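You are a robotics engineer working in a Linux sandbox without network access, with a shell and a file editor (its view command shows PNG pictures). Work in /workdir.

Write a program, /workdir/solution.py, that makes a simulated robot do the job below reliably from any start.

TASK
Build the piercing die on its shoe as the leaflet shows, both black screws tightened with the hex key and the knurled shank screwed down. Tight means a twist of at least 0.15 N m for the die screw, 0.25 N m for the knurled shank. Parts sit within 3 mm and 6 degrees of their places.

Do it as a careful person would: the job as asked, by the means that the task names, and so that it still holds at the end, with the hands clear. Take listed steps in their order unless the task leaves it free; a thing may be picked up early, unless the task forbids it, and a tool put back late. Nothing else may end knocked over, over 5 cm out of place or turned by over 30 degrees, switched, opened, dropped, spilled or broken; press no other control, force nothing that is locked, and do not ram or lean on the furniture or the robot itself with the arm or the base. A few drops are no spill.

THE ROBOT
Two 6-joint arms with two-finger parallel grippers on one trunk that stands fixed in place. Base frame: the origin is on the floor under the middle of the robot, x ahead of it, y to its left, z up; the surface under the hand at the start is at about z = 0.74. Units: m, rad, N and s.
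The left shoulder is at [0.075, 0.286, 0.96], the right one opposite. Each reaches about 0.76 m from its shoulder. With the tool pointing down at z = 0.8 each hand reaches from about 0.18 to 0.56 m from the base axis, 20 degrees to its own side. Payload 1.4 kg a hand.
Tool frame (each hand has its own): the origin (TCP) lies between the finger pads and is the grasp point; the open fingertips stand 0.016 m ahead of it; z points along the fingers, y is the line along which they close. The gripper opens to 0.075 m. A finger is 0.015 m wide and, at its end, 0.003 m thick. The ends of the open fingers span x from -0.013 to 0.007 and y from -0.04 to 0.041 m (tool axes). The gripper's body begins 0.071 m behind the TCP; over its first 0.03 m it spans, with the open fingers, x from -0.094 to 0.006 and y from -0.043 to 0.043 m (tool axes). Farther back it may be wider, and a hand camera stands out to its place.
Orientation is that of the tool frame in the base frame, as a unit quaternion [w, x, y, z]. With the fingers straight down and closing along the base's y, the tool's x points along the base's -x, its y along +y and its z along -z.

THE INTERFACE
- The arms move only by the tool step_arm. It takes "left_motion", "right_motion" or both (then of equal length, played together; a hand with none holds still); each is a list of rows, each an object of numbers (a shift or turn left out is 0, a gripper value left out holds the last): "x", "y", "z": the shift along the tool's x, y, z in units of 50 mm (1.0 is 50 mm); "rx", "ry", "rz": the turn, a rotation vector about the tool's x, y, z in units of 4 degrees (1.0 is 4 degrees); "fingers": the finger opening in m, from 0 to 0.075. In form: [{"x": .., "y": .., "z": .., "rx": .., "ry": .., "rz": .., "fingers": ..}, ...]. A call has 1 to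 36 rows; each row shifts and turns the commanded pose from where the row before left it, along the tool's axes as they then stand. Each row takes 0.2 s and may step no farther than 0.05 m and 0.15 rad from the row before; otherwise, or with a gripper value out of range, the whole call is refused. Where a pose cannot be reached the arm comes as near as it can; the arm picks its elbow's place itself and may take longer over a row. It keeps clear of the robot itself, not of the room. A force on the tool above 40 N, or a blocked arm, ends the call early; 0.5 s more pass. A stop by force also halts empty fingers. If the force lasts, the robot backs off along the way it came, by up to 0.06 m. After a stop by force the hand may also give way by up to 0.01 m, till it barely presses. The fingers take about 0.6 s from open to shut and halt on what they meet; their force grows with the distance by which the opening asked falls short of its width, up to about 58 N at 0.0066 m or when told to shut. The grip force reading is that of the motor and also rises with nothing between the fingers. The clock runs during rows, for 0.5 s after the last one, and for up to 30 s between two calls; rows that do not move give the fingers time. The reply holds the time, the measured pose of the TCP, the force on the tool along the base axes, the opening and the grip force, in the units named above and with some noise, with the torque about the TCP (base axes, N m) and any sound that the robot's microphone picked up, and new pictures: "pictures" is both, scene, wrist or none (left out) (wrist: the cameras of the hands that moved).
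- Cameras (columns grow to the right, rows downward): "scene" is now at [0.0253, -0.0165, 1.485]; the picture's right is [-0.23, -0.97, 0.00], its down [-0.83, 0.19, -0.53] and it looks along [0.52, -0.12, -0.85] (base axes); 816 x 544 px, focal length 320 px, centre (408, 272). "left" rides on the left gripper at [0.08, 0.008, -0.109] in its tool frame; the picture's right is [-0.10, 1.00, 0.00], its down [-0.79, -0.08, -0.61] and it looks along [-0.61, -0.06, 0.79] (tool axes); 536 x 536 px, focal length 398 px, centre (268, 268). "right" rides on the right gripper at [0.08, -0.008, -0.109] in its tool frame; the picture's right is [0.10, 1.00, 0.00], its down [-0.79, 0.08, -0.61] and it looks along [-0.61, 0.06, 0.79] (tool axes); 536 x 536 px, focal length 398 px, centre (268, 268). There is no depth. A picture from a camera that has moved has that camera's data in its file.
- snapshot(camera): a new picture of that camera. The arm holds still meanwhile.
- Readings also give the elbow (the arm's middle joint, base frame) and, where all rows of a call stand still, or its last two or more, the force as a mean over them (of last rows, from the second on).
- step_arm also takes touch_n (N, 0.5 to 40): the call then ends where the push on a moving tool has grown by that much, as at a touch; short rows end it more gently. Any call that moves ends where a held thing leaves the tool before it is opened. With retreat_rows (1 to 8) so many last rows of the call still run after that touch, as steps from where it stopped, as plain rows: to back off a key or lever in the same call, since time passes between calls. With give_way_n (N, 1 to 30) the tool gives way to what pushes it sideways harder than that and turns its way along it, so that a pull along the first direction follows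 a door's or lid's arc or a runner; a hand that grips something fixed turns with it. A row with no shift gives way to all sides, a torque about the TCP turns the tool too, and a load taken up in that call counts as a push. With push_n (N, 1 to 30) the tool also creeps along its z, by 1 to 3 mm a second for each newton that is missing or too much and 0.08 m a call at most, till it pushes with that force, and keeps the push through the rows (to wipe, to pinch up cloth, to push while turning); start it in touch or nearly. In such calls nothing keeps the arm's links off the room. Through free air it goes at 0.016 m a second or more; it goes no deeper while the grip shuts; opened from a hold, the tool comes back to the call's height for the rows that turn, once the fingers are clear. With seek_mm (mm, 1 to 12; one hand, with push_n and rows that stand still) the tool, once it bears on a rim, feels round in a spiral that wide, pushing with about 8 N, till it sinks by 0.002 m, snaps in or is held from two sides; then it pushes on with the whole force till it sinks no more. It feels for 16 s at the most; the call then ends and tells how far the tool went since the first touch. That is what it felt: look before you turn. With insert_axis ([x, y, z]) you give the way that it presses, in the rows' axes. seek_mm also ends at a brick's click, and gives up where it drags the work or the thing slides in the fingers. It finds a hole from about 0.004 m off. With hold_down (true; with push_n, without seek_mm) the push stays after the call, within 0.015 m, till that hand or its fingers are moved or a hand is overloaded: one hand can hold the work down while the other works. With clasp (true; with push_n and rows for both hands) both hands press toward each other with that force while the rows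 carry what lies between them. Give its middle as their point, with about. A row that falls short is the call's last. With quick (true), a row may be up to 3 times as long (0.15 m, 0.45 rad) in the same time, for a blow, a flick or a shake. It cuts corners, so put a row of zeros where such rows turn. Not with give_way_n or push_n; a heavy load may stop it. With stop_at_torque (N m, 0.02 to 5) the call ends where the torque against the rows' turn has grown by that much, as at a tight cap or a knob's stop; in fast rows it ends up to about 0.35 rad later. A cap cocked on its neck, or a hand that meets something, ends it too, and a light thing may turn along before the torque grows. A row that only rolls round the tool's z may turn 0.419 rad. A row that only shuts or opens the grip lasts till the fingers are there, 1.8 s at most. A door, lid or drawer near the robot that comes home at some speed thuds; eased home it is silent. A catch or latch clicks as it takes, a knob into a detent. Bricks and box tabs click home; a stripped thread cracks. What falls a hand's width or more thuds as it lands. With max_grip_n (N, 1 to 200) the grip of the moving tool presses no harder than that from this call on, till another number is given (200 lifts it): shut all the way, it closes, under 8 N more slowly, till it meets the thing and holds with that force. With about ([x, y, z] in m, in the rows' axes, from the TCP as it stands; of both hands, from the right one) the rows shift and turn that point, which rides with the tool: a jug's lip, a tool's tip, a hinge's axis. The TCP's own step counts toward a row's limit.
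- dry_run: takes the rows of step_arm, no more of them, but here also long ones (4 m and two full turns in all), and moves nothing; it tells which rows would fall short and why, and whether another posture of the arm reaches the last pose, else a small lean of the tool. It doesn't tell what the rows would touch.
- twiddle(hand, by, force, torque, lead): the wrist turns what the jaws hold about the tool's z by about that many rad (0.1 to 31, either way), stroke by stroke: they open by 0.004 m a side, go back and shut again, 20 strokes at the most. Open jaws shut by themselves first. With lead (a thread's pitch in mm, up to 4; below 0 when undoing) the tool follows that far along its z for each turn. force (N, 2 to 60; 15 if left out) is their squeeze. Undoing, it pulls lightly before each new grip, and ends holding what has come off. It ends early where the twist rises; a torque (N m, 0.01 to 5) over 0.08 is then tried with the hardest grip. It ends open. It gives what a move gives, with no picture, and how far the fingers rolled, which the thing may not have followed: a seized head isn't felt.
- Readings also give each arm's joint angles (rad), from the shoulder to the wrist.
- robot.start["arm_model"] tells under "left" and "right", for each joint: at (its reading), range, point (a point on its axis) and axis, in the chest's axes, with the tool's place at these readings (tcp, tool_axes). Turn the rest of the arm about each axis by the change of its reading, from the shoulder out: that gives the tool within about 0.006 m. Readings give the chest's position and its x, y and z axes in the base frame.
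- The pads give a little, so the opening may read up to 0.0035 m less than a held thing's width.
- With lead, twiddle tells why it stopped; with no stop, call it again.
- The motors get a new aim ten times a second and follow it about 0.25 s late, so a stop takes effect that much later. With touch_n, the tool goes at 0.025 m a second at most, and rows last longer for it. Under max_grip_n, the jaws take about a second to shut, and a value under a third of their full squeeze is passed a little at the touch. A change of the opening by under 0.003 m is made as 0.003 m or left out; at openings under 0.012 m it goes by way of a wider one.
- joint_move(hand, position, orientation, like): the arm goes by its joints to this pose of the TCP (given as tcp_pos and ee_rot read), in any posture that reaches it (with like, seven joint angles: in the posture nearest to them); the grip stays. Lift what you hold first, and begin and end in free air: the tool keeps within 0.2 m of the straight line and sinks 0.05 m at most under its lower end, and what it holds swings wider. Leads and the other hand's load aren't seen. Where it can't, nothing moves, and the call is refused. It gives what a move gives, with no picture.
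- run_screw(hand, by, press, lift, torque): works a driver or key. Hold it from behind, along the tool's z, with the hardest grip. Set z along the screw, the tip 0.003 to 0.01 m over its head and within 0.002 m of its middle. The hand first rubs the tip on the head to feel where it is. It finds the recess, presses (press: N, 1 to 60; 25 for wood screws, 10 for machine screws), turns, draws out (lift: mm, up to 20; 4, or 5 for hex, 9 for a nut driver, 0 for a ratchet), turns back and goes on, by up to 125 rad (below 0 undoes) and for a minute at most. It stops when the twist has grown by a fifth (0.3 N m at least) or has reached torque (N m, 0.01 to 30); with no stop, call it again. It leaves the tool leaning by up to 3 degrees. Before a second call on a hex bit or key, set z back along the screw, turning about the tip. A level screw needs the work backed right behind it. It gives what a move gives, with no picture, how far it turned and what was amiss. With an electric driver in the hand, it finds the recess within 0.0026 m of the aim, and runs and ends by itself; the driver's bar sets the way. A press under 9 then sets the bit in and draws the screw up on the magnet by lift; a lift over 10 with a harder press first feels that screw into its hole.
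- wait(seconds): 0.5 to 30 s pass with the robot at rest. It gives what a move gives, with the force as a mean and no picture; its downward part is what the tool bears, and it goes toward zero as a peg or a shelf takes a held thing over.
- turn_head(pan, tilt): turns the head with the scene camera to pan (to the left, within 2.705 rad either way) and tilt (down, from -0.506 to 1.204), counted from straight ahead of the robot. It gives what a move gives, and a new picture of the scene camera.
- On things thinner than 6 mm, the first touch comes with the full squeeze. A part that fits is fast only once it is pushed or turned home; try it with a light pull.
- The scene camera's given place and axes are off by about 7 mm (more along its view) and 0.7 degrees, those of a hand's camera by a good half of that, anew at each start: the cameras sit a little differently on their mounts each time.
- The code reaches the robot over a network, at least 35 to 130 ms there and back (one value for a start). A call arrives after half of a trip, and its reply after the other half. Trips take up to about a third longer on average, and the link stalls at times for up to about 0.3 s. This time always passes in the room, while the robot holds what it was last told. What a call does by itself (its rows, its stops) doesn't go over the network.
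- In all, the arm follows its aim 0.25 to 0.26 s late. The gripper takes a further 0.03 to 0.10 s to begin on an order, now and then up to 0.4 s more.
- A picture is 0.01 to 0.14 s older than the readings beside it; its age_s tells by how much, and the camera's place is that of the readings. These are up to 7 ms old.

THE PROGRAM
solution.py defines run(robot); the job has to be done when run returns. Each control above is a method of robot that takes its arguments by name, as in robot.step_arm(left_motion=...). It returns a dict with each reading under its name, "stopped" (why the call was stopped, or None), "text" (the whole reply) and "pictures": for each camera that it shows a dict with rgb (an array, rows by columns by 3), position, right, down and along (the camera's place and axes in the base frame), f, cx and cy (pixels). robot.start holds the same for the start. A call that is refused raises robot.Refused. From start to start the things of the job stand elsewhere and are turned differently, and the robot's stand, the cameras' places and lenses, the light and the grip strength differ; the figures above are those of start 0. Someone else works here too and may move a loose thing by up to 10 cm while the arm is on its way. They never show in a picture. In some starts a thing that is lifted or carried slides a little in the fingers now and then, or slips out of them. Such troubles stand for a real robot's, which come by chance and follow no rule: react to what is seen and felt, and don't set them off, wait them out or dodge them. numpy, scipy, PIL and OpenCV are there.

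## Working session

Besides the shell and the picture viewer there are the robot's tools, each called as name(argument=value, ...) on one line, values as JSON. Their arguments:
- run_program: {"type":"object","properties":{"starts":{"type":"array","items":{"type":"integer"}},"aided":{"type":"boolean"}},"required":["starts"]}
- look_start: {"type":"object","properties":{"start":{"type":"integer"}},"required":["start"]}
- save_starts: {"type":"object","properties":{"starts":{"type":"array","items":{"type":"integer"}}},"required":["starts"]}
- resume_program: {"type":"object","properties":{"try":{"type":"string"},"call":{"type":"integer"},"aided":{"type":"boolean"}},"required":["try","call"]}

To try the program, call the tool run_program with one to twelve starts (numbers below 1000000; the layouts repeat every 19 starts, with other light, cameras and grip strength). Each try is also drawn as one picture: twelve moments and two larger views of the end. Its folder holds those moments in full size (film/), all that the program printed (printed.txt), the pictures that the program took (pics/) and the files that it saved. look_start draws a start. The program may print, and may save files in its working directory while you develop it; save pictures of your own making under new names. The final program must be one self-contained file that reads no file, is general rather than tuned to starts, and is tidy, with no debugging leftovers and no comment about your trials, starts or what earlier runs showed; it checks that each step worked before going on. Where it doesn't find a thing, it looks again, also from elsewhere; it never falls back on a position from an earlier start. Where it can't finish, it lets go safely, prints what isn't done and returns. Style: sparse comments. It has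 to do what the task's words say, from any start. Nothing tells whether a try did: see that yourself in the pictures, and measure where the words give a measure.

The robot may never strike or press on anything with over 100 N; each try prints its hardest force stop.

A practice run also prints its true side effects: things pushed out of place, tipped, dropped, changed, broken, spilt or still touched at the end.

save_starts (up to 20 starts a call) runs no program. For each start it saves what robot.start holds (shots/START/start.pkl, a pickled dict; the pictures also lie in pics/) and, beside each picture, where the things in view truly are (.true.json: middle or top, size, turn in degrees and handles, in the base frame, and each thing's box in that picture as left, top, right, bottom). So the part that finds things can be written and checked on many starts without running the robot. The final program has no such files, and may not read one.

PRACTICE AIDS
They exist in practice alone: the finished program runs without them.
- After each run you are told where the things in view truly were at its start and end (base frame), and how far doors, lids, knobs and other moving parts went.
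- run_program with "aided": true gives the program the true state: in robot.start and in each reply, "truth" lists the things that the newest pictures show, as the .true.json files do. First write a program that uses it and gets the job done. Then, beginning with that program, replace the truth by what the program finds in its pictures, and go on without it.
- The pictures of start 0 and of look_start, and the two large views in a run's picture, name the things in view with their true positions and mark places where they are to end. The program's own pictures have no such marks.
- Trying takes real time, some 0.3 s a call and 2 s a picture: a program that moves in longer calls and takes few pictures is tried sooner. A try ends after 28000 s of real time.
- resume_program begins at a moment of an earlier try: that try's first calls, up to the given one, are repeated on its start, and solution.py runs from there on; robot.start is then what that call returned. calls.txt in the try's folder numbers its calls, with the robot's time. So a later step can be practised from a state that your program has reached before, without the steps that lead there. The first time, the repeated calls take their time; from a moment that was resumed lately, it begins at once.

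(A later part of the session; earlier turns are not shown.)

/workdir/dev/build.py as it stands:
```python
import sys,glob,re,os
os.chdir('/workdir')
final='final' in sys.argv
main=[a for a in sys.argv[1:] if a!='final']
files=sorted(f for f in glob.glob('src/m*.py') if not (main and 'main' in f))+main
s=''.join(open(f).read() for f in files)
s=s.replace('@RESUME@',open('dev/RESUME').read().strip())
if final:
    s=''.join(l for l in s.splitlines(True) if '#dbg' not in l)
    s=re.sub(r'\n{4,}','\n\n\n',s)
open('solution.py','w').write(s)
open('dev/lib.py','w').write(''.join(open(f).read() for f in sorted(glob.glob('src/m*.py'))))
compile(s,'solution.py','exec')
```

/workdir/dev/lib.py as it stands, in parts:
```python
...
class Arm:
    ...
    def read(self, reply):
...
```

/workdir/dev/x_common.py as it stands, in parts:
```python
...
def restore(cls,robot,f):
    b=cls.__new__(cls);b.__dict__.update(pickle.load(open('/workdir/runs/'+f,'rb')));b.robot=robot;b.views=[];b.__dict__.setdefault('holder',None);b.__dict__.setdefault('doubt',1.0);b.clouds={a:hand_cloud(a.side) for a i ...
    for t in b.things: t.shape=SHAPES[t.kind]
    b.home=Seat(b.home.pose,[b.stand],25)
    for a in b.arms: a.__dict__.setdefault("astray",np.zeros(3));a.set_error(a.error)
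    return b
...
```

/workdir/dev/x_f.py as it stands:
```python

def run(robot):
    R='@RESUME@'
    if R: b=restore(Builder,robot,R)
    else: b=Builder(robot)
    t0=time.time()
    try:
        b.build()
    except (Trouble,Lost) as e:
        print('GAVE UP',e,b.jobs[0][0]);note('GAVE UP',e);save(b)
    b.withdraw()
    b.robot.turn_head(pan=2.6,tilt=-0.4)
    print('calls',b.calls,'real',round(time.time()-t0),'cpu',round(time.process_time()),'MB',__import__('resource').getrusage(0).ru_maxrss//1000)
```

```bash
cd /workdir && python - <<'E'
s=open('dev/x_f.py').read()
s=s.replace("    if R: b=restore(Builder,robot,R)\n","    if R:\n        b=restore(Builder,robot,R.split()[0])\n        if ' ' in R: b.jobs=b.jobs[:int(R.split()[1])]\n")
open('dev/x_f.py','w').write(s)
E
echo '063_start101/state383.pkl 1' > dev/RESUME; python dev/build.py dev/x_common.py dev/x_f.py; grep -n -B14 -A12 "does not get tight" runs/063_start112/notes.txt | grep -v "wide\|host" | cut -c1-200; grep -n "wound\|== state\|steady" runs/063_start112/notes.txt | sed -n '8,75p' | cut -c1-150
```

```text
684-  held [ 3.73 -0.32  7.94] 3.02 
685-  head [390.38  22.97  53.5 ] 4.5 (array([-0.38, -9.97, -0.5 ]), 161.0, 0)
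686-   miss [-0.7   0.15 -0.91]
687-   in [ 0.83 -0.36 -6.01] [ 2.6  2.  10.4]
688-   wound 125.74 Tz 0.07 [] F [-2.9 -3.3  6.9] off [2.38 2.19 4.55]
692-   track 2 0.85 143 [-0.18 -0.81  0.21] arm [ 0.1  -2.78  0.96] [0.39 0.31 0.41]
693-  held [ 4.09 -0.35  7.97] 3.21 
694-  head [390.38  22.97  53.5 ] 4.5 (array([-0.38, -9.97, -0.5 ]), 161.0, 0)
695-   miss [-0.32 -0.07 -1.97]
696-   in [ 0.41  0.95 -5.58] [4.  2.6 9.7]
697-   wound 125.3 Tz 0.06 [] F [2.1 1.5 6.6] off [1.72 1.74 4.26]
698:TROUBLE a screw does not get tight
699-  return key 1.06 stand -0.0
700-  way back 40.0 0.16 0.3
701-  vantages 100 [(373, 90, 17)] barred 0
708-   track 2 0.71 157 [ 1.77 -5.02 -2.25] arm [-0.49 -0.38  0.6 ] [0.43 0.3  0.41]
709-   miss [ 1.97 -0.74  0.8 ]
710-   miss [ 0.12  0.02 -0.47]
186:== state 390 fit a screw
214:== state 442 tighten the screws
222:== state 458 
237:  steady [-0.12 -1.97  0.04]
246:   wound 125.42 Tz 0.05 [] F [-2.5 -3.   2.2] off [ 1.03 -3.2   3.37]
257:   wound 125.44 Tz 0.03 [] F [-4.6 -4.8 -3.8] off [ 1.4  -3.91  1.75]
272:   wound 125.45 Tz 0.04 [] F [-6.5 -4.4 -2.5] off [-0.03 -1.63 -1.01]
283:   wound 125.45 Tz 0.06 [] F [-4.5 -2.5 -0.6] off [ 0.89 -2.67  1.68]
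292:   wound 125.86 Tz 0.02 [] F [-5.8 -4.5 -1.8] off [ 1.44 -3.96 -0.63]
303:   wound 125.74 Tz 0.07 [] F [-5.9 -4.9 -1.9] off [-0.89 -3.51  0.49]
314:   wound 125.75 Tz 0.05 [] F [-5.5 -4.  -3.9] off [ 1.01 -2.84 -1.05]
325:   wound 125.85 Tz 0.01 [] F [-4.5 -4.2 -3.2] off [ 0.18 -2.86 -0.64]
336:   wound 125.92 Tz 0.05 [] F [-4.2 -4.7 -3.3] off [ 1.31 -5.41 -0.54]
345:   wound 125.35 Tz 0.02 [] F [-0.8 -1.6  4.7] off [ 0.86 -1.26  2.81]
354:   wound 125.29 Tz 0.05 [] F [ 0.8 -0.2  5.2] off [-1.07 -2.15  2.84]
364:   wound 125.3 Tz 0.01 [] F [-4.2 -4.2  2.2] off [-0.09  1.28  2.33]
373:   wound 125.61 Tz 0.01 [] F [-4.4 -5.1 -2.4] off [ 1.24 -1.59 -1.11]
385:   wound 57.51 Tz 0.5 [0.5] F [-1.6 -2.9 -0.3] off [ 1.34 -1.1  -0.88]
395:   wound 65.08 Tz 0.6 [0.33, 0.6] F [3.7 1.2 6. ] off [ 1.18 -2.9   0.92]
396:== state 716 
411:  steady [ 0.26 -1.95  0.71]
422:   wound 126.01 Tz 0.05 [] F [-5.2 -5.4 -1.1] off [ 1.08 -1.54 -1.22]
433:   wound 126.0 Tz 0.03 [] F [-3.  -4.4 -3. ] off [ 2.22 -1.69 -0.42]
442:   wound 125.38 Tz 0.07 [] F [-0.5 -0.5  2.3] off [ 2.1  -1.43  0.61]
451:   wound 125.68 Tz 0.09 [] F [2.6 1.7 6.7] off [ 2.69 -4.17  3.84]
462:   wound 125.55 Tz 0.1 [] F [-5.3 -5.6 -4.4] off [ 0.06 -1.41 -0.24]
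471:   wound 125.6 Tz 0.03 [] F [2.7 3.  8.3] off [ 1.99 -2.58  4.76]
482:   wound 126.06 Tz 0.06 [] F [-4.5 -5.1 -4.8] off [ 2.82 -1.82  0.07]
493:   wound 126.0 Tz 0.05 [] F [ 1.8  2.1 -1.6] off [ 2.98  0.17 -0.16]
503:   wound 126.15 Tz 0.05 [] F [-2.9 -3.1 -1.7] off [ 3.11 -1.12  0.31]
515:   wound 126.02 Tz 0.08 [] F [-2.  -3.3 -0.8] off [ 3.14 -2.15  1.4 ]
525:   wound 126.31 Tz 0.04 [] F [-2.6 -4.6 -0.9] off [ 1.15 -1.18  0.65]
534:   wound 125.55 Tz 0.12 [] F [-4.4 -4.9 -2.4] off [ 0.37 -2.67  0.1 ]
543:   wound 125.79 Tz 0.04 [] F [-0.8 -1.3  3.4] off [3.76 1.89 3.22]
554:   wound 27.56 Tz 0.53 [0.53] F [ 6.7  4.3 -1.5] off [ 0.89 -0.83 -0.73]
563:   wound 125.71 Tz 0.07 [] F [2.5 2.2 7.2] off [-1.16  0.92  4.62]
573:   wound 125.67 Tz 0.06 [] F [-4.7 -5.2  2.1] off [ 1.51 -0.14  2.28]
584:   wound 125.61 Tz 0.02 [] F [-2.2 -1.8  5.5] off [0.5  2.02 4.46]
595:   wound 125.5 Tz 0.08 [] F [-3.2 -3.1  4.4] off [2.83 3.42 4.67]
605:   wound 125.26 Tz 0.07 [] F [1.9 1.6 8.8] off [-0.04  0.53  3.  ]
615:   wound 34.78 Tz 0.55 [0.25, 0.55] F [4.7 2.3 3. ] off [ 1.49 -1.22 -0.08]
626:   wound 125.44 Tz 0.05 [] F [-3.3 -4.8  6.2] off [ 1.11 -0.64  4.6 ]
636:   wound 40.03 Tz 0.67 [0.38, 0.67] F [-0.8 -2.7  0.6] off [ 1.47 -1.94  0.67]
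645:   wound 125.26 Tz 0.04 [] F [-3.5 -3.7  4.5] off [2.08 2.29 4.4 ]
656:   wound 125.27 Tz 0.08 [] F [-2.  -3.7  5.4] off [2.46 0.86 4.05]
667:   wound 125.48 Tz 0.11 [] F [-3.3 -4.1  3.2] off [ 0.18 -0.73  3.47]
679:   wound 43.98 Tz 0.82 [0.42, 0.82] F [-4.4 -6.2 -4.6] off [ 1.9  -3.54 -0.33]
688:   wound 125.74 Tz 0.07 [] F [-2.9 -3.3  6.9] off [2.38 2.19 4.55]
697:   wound 125.3 Tz 0.06 [] F [2.1 1.5 6.6] off [1.72 1.74 4.26]
729:== state 1223 
747:  steady [-0.16 -2.1   0.48]
757:   wound 46.09 Tz 0.5 [0.5] F [5.1 3.7 2.5] off [1.08 0.13 0.25]
769:   wound 47.82 Tz 0.59 [0.59] F [4.5 2.6 3.8] off [-0.8  -1.9   0.42]
770:== state 1276 
794:== state 1308 put the key back
797:== state 1311 fit a pillar
820:== state 1348 fit a pillar
842:== state 1383 fit a spring
863:== state 1433 fit a spring
891:== state 1523 fit a plate
915:== state 1564 fit a bush
937:== state 1600 fit a bush
949:== state 1662 
```

resume_program(try="063_start101", call=383, aided=true)

```text
start 101: the program ran to its end; ended at 643 s after 63 calls; force stops 0; side effects: none; picture: runs/064_start101/film.png
truly, at the start (base frame, m): guide pillar middle [0.543, 0.27, 0.801], turned -90.0 degrees; dowel pin middle [0.603, 0.152, 0.757], turned 38.0 degrees; die button middle [0.339, 0.273, 0.752], turned -14.0 degrees; die spring middle [0.474, -0.257, 0.765], turned -132.0 degrees; guide bush middle [0.628, -0.336, 0.753], turned 16.0 degrees; punch middle [0.405, 0.367, 0.764], turned -26.0 degrees; guide pillar middle [0.543, 0.22, 0.801], turned -90.0 degrees; dowel pin middle [0.429, 0.021, 0.757], turned 0.0 degrees; die button middle [0.73, 0.242, 0.752], turned 157.0 degrees; die spring middle [0.609, -0.072, 0.765], turned -179.0 degrees; guide bush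 middle [0.415, -0.262, 0.753], turned 161.0 degrees; punch middle [0.541, -0.199, 0.764], turned 98.0 degrees; die block middle [0.629, 0.057, 0.748], turned -148.0 degrees; punch plate middle [0.466, -0.541, 0.749], turned -8.0 degrees; die screw middle [0.334, 0.219, 0.745], turned -16.0 degrees; die screw middle [0.346, 0.116, 0.745], turned 129.0 degrees
truly, at the end (base frame, m): dowel pin middle [0.526, -0.037, 0.763], turned 22.0 degrees; die button middle [0.508, -0.072, 0.778], turned -133.0 degrees; die spring middle [0.474, -0.257, 0.765], turned -132.0 degrees; guide bush middle [0.628, -0.336, 0.753], turned 16.0 degrees; dowel pin middle [0.49, -0.083, 0.762], turned -12.0 degrees; die button middle [0.508, -0.047, 0.778], turned 97.0 degrees; die spring middle [0.609, -0.072, 0.765], turned -179.0 degrees; guide bush middle [0.415, -0.262, 0.753], turned 161.0 degrees; punch middle [0.541, -0.199, 0.764], turned 98.0 degrees; die block middle [0.508, -0.06, 0.773], turned -90.0 degrees; punch plate middle [0.466, -0.541, 0.749], turned -8.0 degrees
calls 445 real 74 cpu 14 MB 205
```

```bash
cd /workdir; cat dev/RESUME; ls src; wc -l src/*.py; cat src/m8b_screw.py
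```

```text
063_start101/state383.pkl 1
m0_geom.py
m1_arm.py
m2_view.py
m3_things.py
m4_edges.py
m4b_calib.py
m4c_scene.py
m4d_parts.py
m5_body.py
m6_survey.py
m7_plan.py
m8_hands.py
m8b_screw.py
m9_build.py
m9_main.py
   119 src/m0_geom.py
   161 src/m1_arm.py
    69 src/m2_view.py
   215 src/m3_things.py
   185 src/m4_edges.py
    97 src/m4b_calib.py
    75 src/m4c_scene.py
   253 src/m4d_parts.py
   239 src/m5_body.py
   192 src/m6_survey.py
   281 src/m7_plan.py
   402 src/m8_hands.py
   185 src/m8b_screw.py
   198 src/m9_build.py
    10 src/m9_main.py
  2681 total


# ---------------------------------------------------------------- turning screws

PITCH, SCREW_TRAVEL = 1.25, 4.5


def turned_by(pose, degrees):
    """An upright part's pose after a clockwise turn."""
    return pose @ rot_z(-rad(degrees))


class Stroke:
    """The longest of some clockwise turns that a hand can make with its hold on an upright part."""

    def __init__(self, body, thing, pose, arm, hold, opening, rise, lengths):
        self.arm, self.hold, self.length, self.cost = arm, hold, 0, np.inf
        tools = np.array([turned_by(pose, a) @ hold.pose for a in range(0, 360, 6)])
        ease = np.minimum(arm.margin(tools), arm.margin(shift(z=rise) @ tools))
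        cloud, obstacles = body.cloud(arm, opening, hold.width), Obstacles(body.others(thing))
        for i in np.nonzero(ease > 0.05)[0]:
            ease[i] = min(ease[i], body.gap(cloud, tools[i], obstacles) / 40)
        for length in lengths:
            worst = np.min([np.roll(ease, -k) for k in range(length // 6 + 1)], 0)
            if worst.max() > 0.05:
                self.length, self.start = length, turned_by(pose, 6 * worst.argmax())
                self.cost = 0.12 / min(worst.max(), 0.6) + 600 / length
                break


class Screwer(Handler):
    """Tightens the screws with the key, and the shank by hand."""

    def wind(self, arm, tool, axis, length, torque):
        """Turns a tool pose clockwise about an upright axis. Returns whether the twist reached a torque."""
        path = [about(axis, -rad(a)) @ tool for a in range(6, length + 1, 6)]
        log = []  #dbg
        if self.follow(arm, path, 29, stop_at_torque=0.4):
            for angle in np.arange(wrap(-yaw_of(arm.pose @ inverse(tool)) - 1) + 1.09, rad(length + 3), 0.07):
                stopped = self.follow(arm, [about(axis, -angle) @ tool], 29)
                log.append(round(float(arm.torque[2]), 2))  #dbg
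                if stopped or arm.torque[2] > torque:
                    break
        tight = arm.torque[2] > torque
        note('   wound', np.degrees(-yaw_of(arm.pose @ inverse(tool))), 'Tz', arm.torque[2], log[:12], 'F', arm.force, 'off', apply(arm.pose @ inverse(tool), axis) - axis)  #dbg
        self.follow(arm, [about(axis, rad(3 + 3 * tight)) @ arm.pose])
        return tight

    def swing_back(self, arm, tool, axis):
        angle = wrap(yaw_of(tool @ inverse(arm.pose)) - 2) + 2
        self.follow(arm, [about(axis, a) @ tool for a in np.linspace(-angle, 0, 16)])
        self.anchor(arm)

    def key_plan(self, screws):
        """The stance at the stand, and a stroke for each screw."""
        best, obstacles = (np.inf,), Obstacles(self.others(self.key))
        for arm, hold in product(self.arms, HANDLE_HOLDS):
            stances = []
            for end, skew in product((0, 180), KEY_TURNS):
                seat = Seat(turned_by(self.home.pose, end + skew), [self.stand], 25)
                tool = seat.pose @ hold.pose
                margin = min(arm.margin(tool), arm.margin(shift(z=35) @ tool))
                if margin > 0.02 and self.gap(self.cloud(arm, 75), tool, obstacles) > 5:
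                    cost = 0.12 / min(margin, 0.6) + (skew / 15) ** 2 + hold.cost
                    stances.append(Stance(seat, arm, hold, tool, 35, 0, 40 + abs(skew), cost))
            if stances:
                stance = min(stances, key=lambda s: s.cost)
                strokes = [Stroke(self, self.key, shift(*s.pose[:2, 3], 48), arm, hold, 18, 20, (126, 66)) for s in screws]
                best = min(best, (stance.cost + sum(s.cost for s in strokes), stance, strokes), key=lambda way: way[0])
        if not np.isfinite(best[0]):
            raise Trouble('the key is out of reach')
        note('key plan', best[0], best[1].arm.name, 'tilt', np.degrees(np.arccos(-best[1].hold.pose[2, 2])), best[1].opening - 40, [s.length for s in best[2]])  #dbg
        return best[1:]

    def way_back(self, stance):
        """A stance at the stand with more room for the arm, from which the key is turned to the given one."""
        arm, axis = stance.arm, stance.seat.entry
        cloud, obstacles = self.cloud(arm, 30), Obstacles(self.others(self.key))

        def ease(angle):
            tools = [about(axis, a) @ stance.tool for a in np.linspace(0, angle, 5)]
            return min(0.3, arm.margin(shift(z=stance.rise) @ tools[-1]), *(self.gap(cloud, T, obstacles) / 25 for T in tools))

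        angle = max(rad([0, -10, 10, -20, 20, -30, 30, -40, 40]), key=ease)
        note('  way back', np.degrees(angle), ease(0), ease(angle))  #dbg
        back = Stance(stance.seat, arm, stance.hold, about(axis, angle) @ stance.tool, stance.rise, 0, stance.opening, 0)
        back.turn, back.astray = -angle, stance.astray
        return back

    def return_key(self, origin):
        """Puts the key into its stand with the hold that it has by now, or into the rack where that cannot be done."""
        hold = Hold(inverse(self.grip), origin.hold.pinch, origin.hold.width, 0)
        for seats in ([self.home], self.rack_seats(self.key)):
            stances = filter(None, (Site(self, self.key, seat, hold=hold).stance(origin.arm, 0) for seat in seats))
            if stance := min(stances, key=lambda stance: stance.cost, default=None):
                note('  return key', stance.cost, stance.seat.hosts[0].kind, np.degrees(wrap(yaw_of(stance.part) - yaw_of(self.home.pose), np.pi)))  #dbg
                if stance.seat.hosts == origin.seat.hosts:
                    stance.astray = origin.astray
                with suppress(Trouble):
                    self.set_down(self.way_back(stance) if stance.seat is self.home else stance)
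            if not self.held:
                return

    def steady_error(self, stroke, head, vantages, seat):
        """The share of the hand's error that does not turn with the key, from its tip as seen at both ends of a stroke."""
        arm, tool, seen = stroke.arm, stroke.arm.pose, []
        self.watch_key(stroke.hold, vantages, seat)
        self.follow(arm, [about(head, a) @ tool for a in np.linspace(0, -rad(stroke.length), 16)])
        for _ in range(2):
            self.track(self.observe(arm, vantages, seat))
            seen.append((arm.pose[:3, :3], (self.key.pose - arm.pose)[:3, 3] + arm.astray))
            self.swing_back(arm, tool, head)
        (A, a), (B, b) = seen
        turn = B @ A.T
        return np.r_[np.linalg.solve((np.eye(3) - turn)[:2, :2], (b - turn @ a)[:2]), arm.astray[2]].clip(-4, 4)

    def watch_key(self, hold, vantages, seat):
        """Follows the key in the fingers, and gives up the hold once it has slipped far."""
        share = self.track(self.observe(self.holder, vantages, seat))
        slip = apply(inverse(self.grip), hold.pinch) - apply(hold.pose, hold.pinch)
        tilt = norm(untwist(self.grip @ hold.pose)[3:])
        note('  held', slip, np.degrees(tilt), self.near(self.key))  #dbg
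        if share < 0.4 or abs(slip[0]) > 16 or abs(slip[2] - 3) > 9 or tilt > rad(12):
            raise Trouble('the key has slipped in the fingers')

    def tighten(self, screw, stroke):
        """Sets the key into a screw and turns it, stroke by stroke, till it meets the torque twice running."""
        arm, upright = stroke.arm, frame(stroke.start[:3, :3], 0)
        seat = Seat(screw.pose, [t for t in self.things if t.firm and t.kind in ('block', 'button')], 50)
        head = apply(screw.seat.pose, UP * screw.shape.height)
        self.use(arm)
        self.travel(arm, shift(*head + 14 * UP) @ upright @ inverse(self.grip))
        swept = [turned_by(stroke.start, a) @ stroke.hold.pose for a in np.linspace(0, stroke.length, 7)]
        vantages = self.vantages(arm, head + np.outer((1, 15, 50), UP), swept)
        steady, tight = self.steady_error(stroke, head, vantages, seat), False
        note('  steady', steady)  #dbg
        for _ in range(3600 // stroke.length):
            self.watch_key(stroke.hold, vantages, seat)
            arm.astray = steady
            grip = inverse(arm.pose) @ self.key.pose
            tip, sunk = grip[:3, 3], (screw.seat.pose - screw.pose)[2, 3]
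            note('  head', head, sunk, self.near(screw))  #dbg
            goal = shift(*head) @ upright @ inverse(grip)
            tool = shift(z=-5.5 - sunk) @ self.descend(arm, goal, tip, np.outer((7, 4.5, 2.5), UP) - UP * sunk / 2, 0.8)
            self.follow(arm, [tool], 3)
            note('   in', apply(arm.pose, tip) - apply(goal, tip), arm.force)  #dbg
            tool = shift(z=max(arm.force[2] - 8, 0) / 2) @ tool
            was_tight, tight = tight, self.wind(arm, tool, apply(tool, tip), stroke.length, 0.45)
            self.slide(arm, shift(z=17 + sunk) @ arm.pose, 7)
            screw.pose = shift(z=-min(sunk + stroke.length / 400, SCREW_TRAVEL)) @ screw.seat.pose
            if tight and was_tight:
                return
            self.swing_back(arm, shift(z=17 + sunk) @ tool, head)
        raise Trouble('a screw does not get tight')

    def screw_down(self, shank, seat):
        """Turns the standing shank by its knurled rim till it is tight in its seat."""
        strokes = [Stroke(self, shank, shift(z=3) @ seat.pose, arm, hold, 58, 52, range(168, 40, -18))
                   for arm, hold in product(self.arms, holds('shank'))
                   if hold.width == 44 and hold.pinch[2] in (8, 11) and hold.pose[2, 2] < -0.3]
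        stroke = min(strokes, key=lambda s: s.cost + s.hold.cost + 3 * s.hold.pose[2, 2])
        if not stroke.length:
            raise Trouble('the shank is out of reach')
        arm, axis, tool = stroke.arm, seat.entry, shift(z=-3) @ stroke.start @ stroke.hold.pose
        note('stroke', arm.name, stroke.length, stroke.cost, stroke.hold.pinch, 'tilt', np.degrees(np.arccos(-stroke.hold.pose[2, 2])))  #dbg
        self.use(arm)
        self.travel(arm, shift(z=55) @ tool, 58)
        height, tight = shank.pose[2, 3] - seat.pose[2, 3], False
        self.descend(arm, shift(z=height) @ tool, (0, 0, 10), np.outer((30, 12, 3), UP))
        for count in range(2400 // stroke.length):
            goal = shift(z=max(height - count * PITCH * stroke.length / 360, 0.5)) @ tool
            self.slide(arm, goal)
            self.stay(arm, 1, fingers=0)
            note('  grip', arm.width, apply(arm.pose @ inverse(goal), axis) - axis, self.near(shank))  #dbg
            gripped = arm.width > 40
            tight = gripped and self.wind(arm, shift(z=-2) @ goal, axis, stroke.length, 0.55)
            self.stay(arm, 1, fingers=58)
            if tight or not gripped:
                break
            self.swing_back(arm, goal, axis)
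        self.slide(arm, shift(z=55) @ arm.pose)
        shank.pose, shank.seat = seat.pose, seat
        self.inspect(shank, self.observe(arm, self.vantages(arm, seat.entry + np.outer((6, 14), UP), [arm.pose]), seat))
        if not tight:
            raise Trouble('the shank does not get tight')
```

```bash
cd /workdir; cat src/m9_build.py src/m9_main.py; cat dev/x_f.py; cat dev/build.py
```

```text
# ---------------------------------------------------------------- the job

# The leaflet's steps: part, its places on the shoe, height of its foot there, height of the mouth that it meets,
# how early it may be let go, and the parts by which it is aimed.
STEPS = (('pin', PINS, 5, 25, (0, 3, 6), ('shoe',)),
         ('block', ((0, 0),), 25, 40, (0, 3), ('shoe', 'pin')),
         ('button', PUNCHES, 25, 41, (0, 3, 6), ('block',)),
         ('screw', SCREWS, 24.5, 41, (0, 3, 6), ('block', 'button')),
         ('pillar', PILLARS, 5.5, 25, (0,), ('shoe', 'block')),
         ('spring', PILLARS, 25, 116, (0, 8, 16), ('pillar',)),
         ('plate', ((0, 0),), 75, 116, (0,), ('shoe', 'pillar')),
         ('bush', PILLARS, 75, 116, (0, 3, 6), ('pillar',)),
         ('punch', PUNCHES, 56, 93, (0, 4, 8), ('plate',)),
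         ('shank', ((0, 0),), 92.5, 103, (0,), ('plate', 'punch')))


class Builder(Screwer):
    """Works through the leaflet."""

    def __init__(self, robot):
        super().__init__(robot)
        self.jobs = [('find the parts', 'prepare', ())]
        for step in STEPS:
            self.jobs += [(f'fit a {step[0]}', 'fit', (step, place)) for place in step[1]]
            if step[0] == 'screw':
                self.jobs += [('tighten the screws', 'tighten_screws', ()), ('put the key back', 'stow_key', ())]
        self.jobs += [('screw the shank down', 'tighten_shank', ()), ('leave the key in its stand', 'stow_key', ())]
        self.tight, self.origin = [], None

    def parts(self, kind, firm):
        return [t for t in self.things if t.kind == kind and t.firm == firm]

    def seat(self, step, place):
        kind, _, foot, mouth, _, hosts = step
        pose = self.shoe.pose @ shift(*place, foot)
        if kind in ('punch', 'shank'):
            plate = self.parts('plate', True)[0].pose
            pose = flat(*plate[:2, 3], yaw_of(plate)) @ shift(*place, foot)
        hosts = [t for t in self.things if t.firm and t.kind in hosts]
        if kind in ('spring', 'bush'):
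            hosts = [min(hosts, key=lambda t: norm((t.middle - pose[:3, 3])[:2]))]
        return Seat(pose, hosts, mouth)

    def put_back(self):
        """Returns a held part to where it was taken, or else to a free place."""
        if self.held and self.held is self.key:
            self.return_key(self.origin)
        if self.held and not self.origin.skew:
            with suppress(Trouble):
                self.set_down(self.origin)
        if self.held:
            self.lay_down(self.origin.part)

    def attempt(self, action, *arguments):
        """Tries an action; after a mishap the hands are emptied and what was lost is looked for."""
        try:
            try:
                action(*arguments)
                return True
            except Trouble:
                note('TROUBLE', sys.exc_info()[1])  #dbg
                self.put_back()
        except Lost as lost:
            note('LOST', lost)  #dbg
            self.find_again(lost.thing)
        return False

    def carry(self, thing, source, target):
        note(thing.kind, 'plan', source.arm.name, source.cost, target.cost, 'tilt', round(np.degrees(np.arctan2(source.hold.pose[0, 2], -source.hold.pose[2, 2]))), source.hold.pose[:3, 3], 'drop', target.drop, thing.middle, 'to', target.seat.pose[:3, 3])  #dbg
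        self.origin = source
        self.pick(thing, source)
        self.set_down(self.way_back(target) if self.stand in target.seat.hosts else target)

    def try_carrying(self, thing, source, target):
        """Returns whether it worked. A grasp that failed, and its like, is less welcome from then on."""
        done = self.attempt(self.carry, thing, source, target)
        for hold in () if done else holds(thing.kind):
            hold.cost += 1.5 * (hold.width == source.hold.width and norm((hold.pose - source.hold.pose)[:3, :3]) < 0.3)
        return done

    def put_aside(self, thing, keep_out=()):
        """Moves a part to a place from which it is easily fitted. Returns whether there was a way."""
        if thing is self.key:
            site = Site(self, thing, self.home)
        else:
            _, places, foot, mouth, drops, _ = next(step for step in STEPS if step[0] == thing.kind)
            fixed = [t for t in self.things if t.firm and t.kind != thing.kind]
            site = Site(self, thing, Seat(self.shoe.pose @ shift(*places[0], foot), (), mouth), drops, fixed)
        _, source, target = self.route(thing, site, False, keep_out)
        if source:
            self.try_carrying(thing, source, target)
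        return bool(source)

    def make_room(self, thing):
        """Puts aside what keeps the hands from a part. Returns whether there was such a thing to move."""
        blocker, keep_out = self.in_the_way(thing)
        if blocker: note('make room', thing.kind, blocker.kind)  #dbg
        return bool(blocker) and self.put_aside(blocker, keep_out)

    def bring(self, kind, seat, drops):
        """Brings a loose part of a kind to a seat, and returns it."""
        checked = False
        for _ in range(12):
            if not self.parts(kind, False):
                self.search(self.shoe.middle, np.inf, 0)
            others = [t for t in self.things if t.firm or not (t.seat and t.seat.hosts == seat.hosts and t.kind == kind)]
            site = Site(self, Thing(kind, seat.pose), seat, drops, others)
            ways = [(*self.route(thing, site), thing) for thing in self.parts(kind, False)]
            if not ways:
                raise Trouble(f'no {kind} is to be seen')
            _, source, target, thing = min(ways, key=lambda way: (way[3] in others, way[0]))
            if (not source or source.cost > 6) and self.make_room(thing):
                continue
            if not source and checked:
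                raise Trouble(f'no {kind} is within reach')
            if not source:
                self.find_again(thing)
                checked = True
            elif self.try_carrying(thing, source, target) and target.seat is seat:
                return thing
        raise Trouble(f'the {kind} could not be brought to its place')

    def fit(self, step, place):
        self.bring(step[0], self.seat(step, place), step[4]).firm = True

    def use_key(self):
        screws = [screw for screw in self.parts('screw', True) if screw not in self.tight]
        stance, strokes = self.key_plan(screws)
        self.origin = stance
        self.pick(self.key, stance)
        for screw, stroke in zip(screws, strokes):
            save(self)  #dbg
            self.tighten(screw, stroke)
            self.tight.append(screw)
        save(self)  #dbg
        self.put_back()

    def tighten_screws(self):
        for _ in range(8):
            self.stow_key()
            self.attempt(self.use_key)
            if len(self.tight) == 2:
                return
        raise Trouble('the screws do not get tight')

    def stow_key(self):
        def stowed():
            return (self.key and self.stand in self.seat_of(self.key).hosts
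                    and abs(wrap(yaw_of(self.key.pose) - yaw_of(self.home.pose), np.pi)) < rad(27))

        if stowed():
            self.attempt(self.check_key, min(self.arms, key=lambda arm: norm(arm.base - self.key.middle)))
        if not stowed():
            self.bring('key', self.home, (0,))

    def tighten_shank(self):
        step, place = STEPS[-1], (0, 0)
        for _ in range(3):
            if not self.parts('shank', True):
                self.fit(step, place)
            seat = self.seat(step, place)
            seat.pose = shift(z=-5.2) @ seat.pose
            if self.attempt(self.screw_down, self.parts('shank', True)[0], seat):
                return
        raise Trouble('the shank does not get tight')

    def fetch_early(self):
        """Brings forward the parts that the die would cut off."""
        for step in STEPS[5:]:
            for thing in self.parts(step[0], False):
                if thing in self.things and self.cut_off(thing):
                    self.make_room(thing)
                    if thing in self.things:
                        self.put_aside(thing)

    def prepare(self):
        self.find_fixtures()
        gather(self, self.reply)  #dbg
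        self.calibrate()
        self.map_bench()
        self.take_stock()
        finish(self); save(self)  #dbg
        self.fetch_early()

    def build(self):
        while self.jobs:
            if self.calls: save(self, self.jobs[0][0])  #dbg
            _, method, arguments = self.jobs[0]
            getattr(self, method)(*arguments)
            self.jobs.pop(0)

    def withdraw(self):
        """Lays down what a hand still holds, and takes both hands away."""
        self.put_back()
        for arm in sorted(self.arms, key=lambda arm: -arm.pose[2, 3]):
            self.park(arm)


def run(robot):
    builder = Builder(robot)
    for stage in (builder.build, builder.withdraw):
        try:
            stage()
        except (Trouble, Lost, robot.Refused) as trouble:
            print(f'Stopped: {trouble}.')
    print('Not done: ' + '; '.join(job[0] for job in builder.jobs) + '.' if builder.jobs else 'The die is built.')

def run(robot):
    R='@RESUME@'
    if R:
        b=restore(Builder,robot,R.split()[0])
        if ' ' in R: b.jobs=b.jobs[:int(R.split()[1])]
    else: b=Builder(robot)
    t0=time.time()
    try:
        b.build()
    except (Trouble,Lost) as e:
        print('GAVE UP',e,b.jobs[0][0]);note('GAVE UP',e);save(b)
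    b.withdraw()
    b.robot.turn_head(pan=2.6,tilt=-0.4)
    print('calls',b.calls,'real',round(time.time()-t0),'cpu',round(time.process_time()),'MB',__import__('resource').getrusage(0).ru_maxrss//1000)
import sys,glob,re,os
os.chdir('/workdir')
final='final' in sys.argv
main=[a for a in sys.argv[1:] if a!='final']
files=sorted(f for f in glob.glob('src/m*.py') if not (main and 'main' in f))+main
s=''.join(open(f).read() for f in files)
s=s.replace('@RESUME@',open('dev/RESUME').read().strip())
if final:
    s=''.join(l for l in s.splitlines(True) if '#dbg' not in l)
    s=re.sub(r'\n{4,}','\n\n\n',s)
open('solution.py','w').write(s)
open('dev/lib.py','w').write(''.join(open(f).read() for f in sorted(glob.glob('src/m*.py'))))
compile(s,'solution.py','exec')
```

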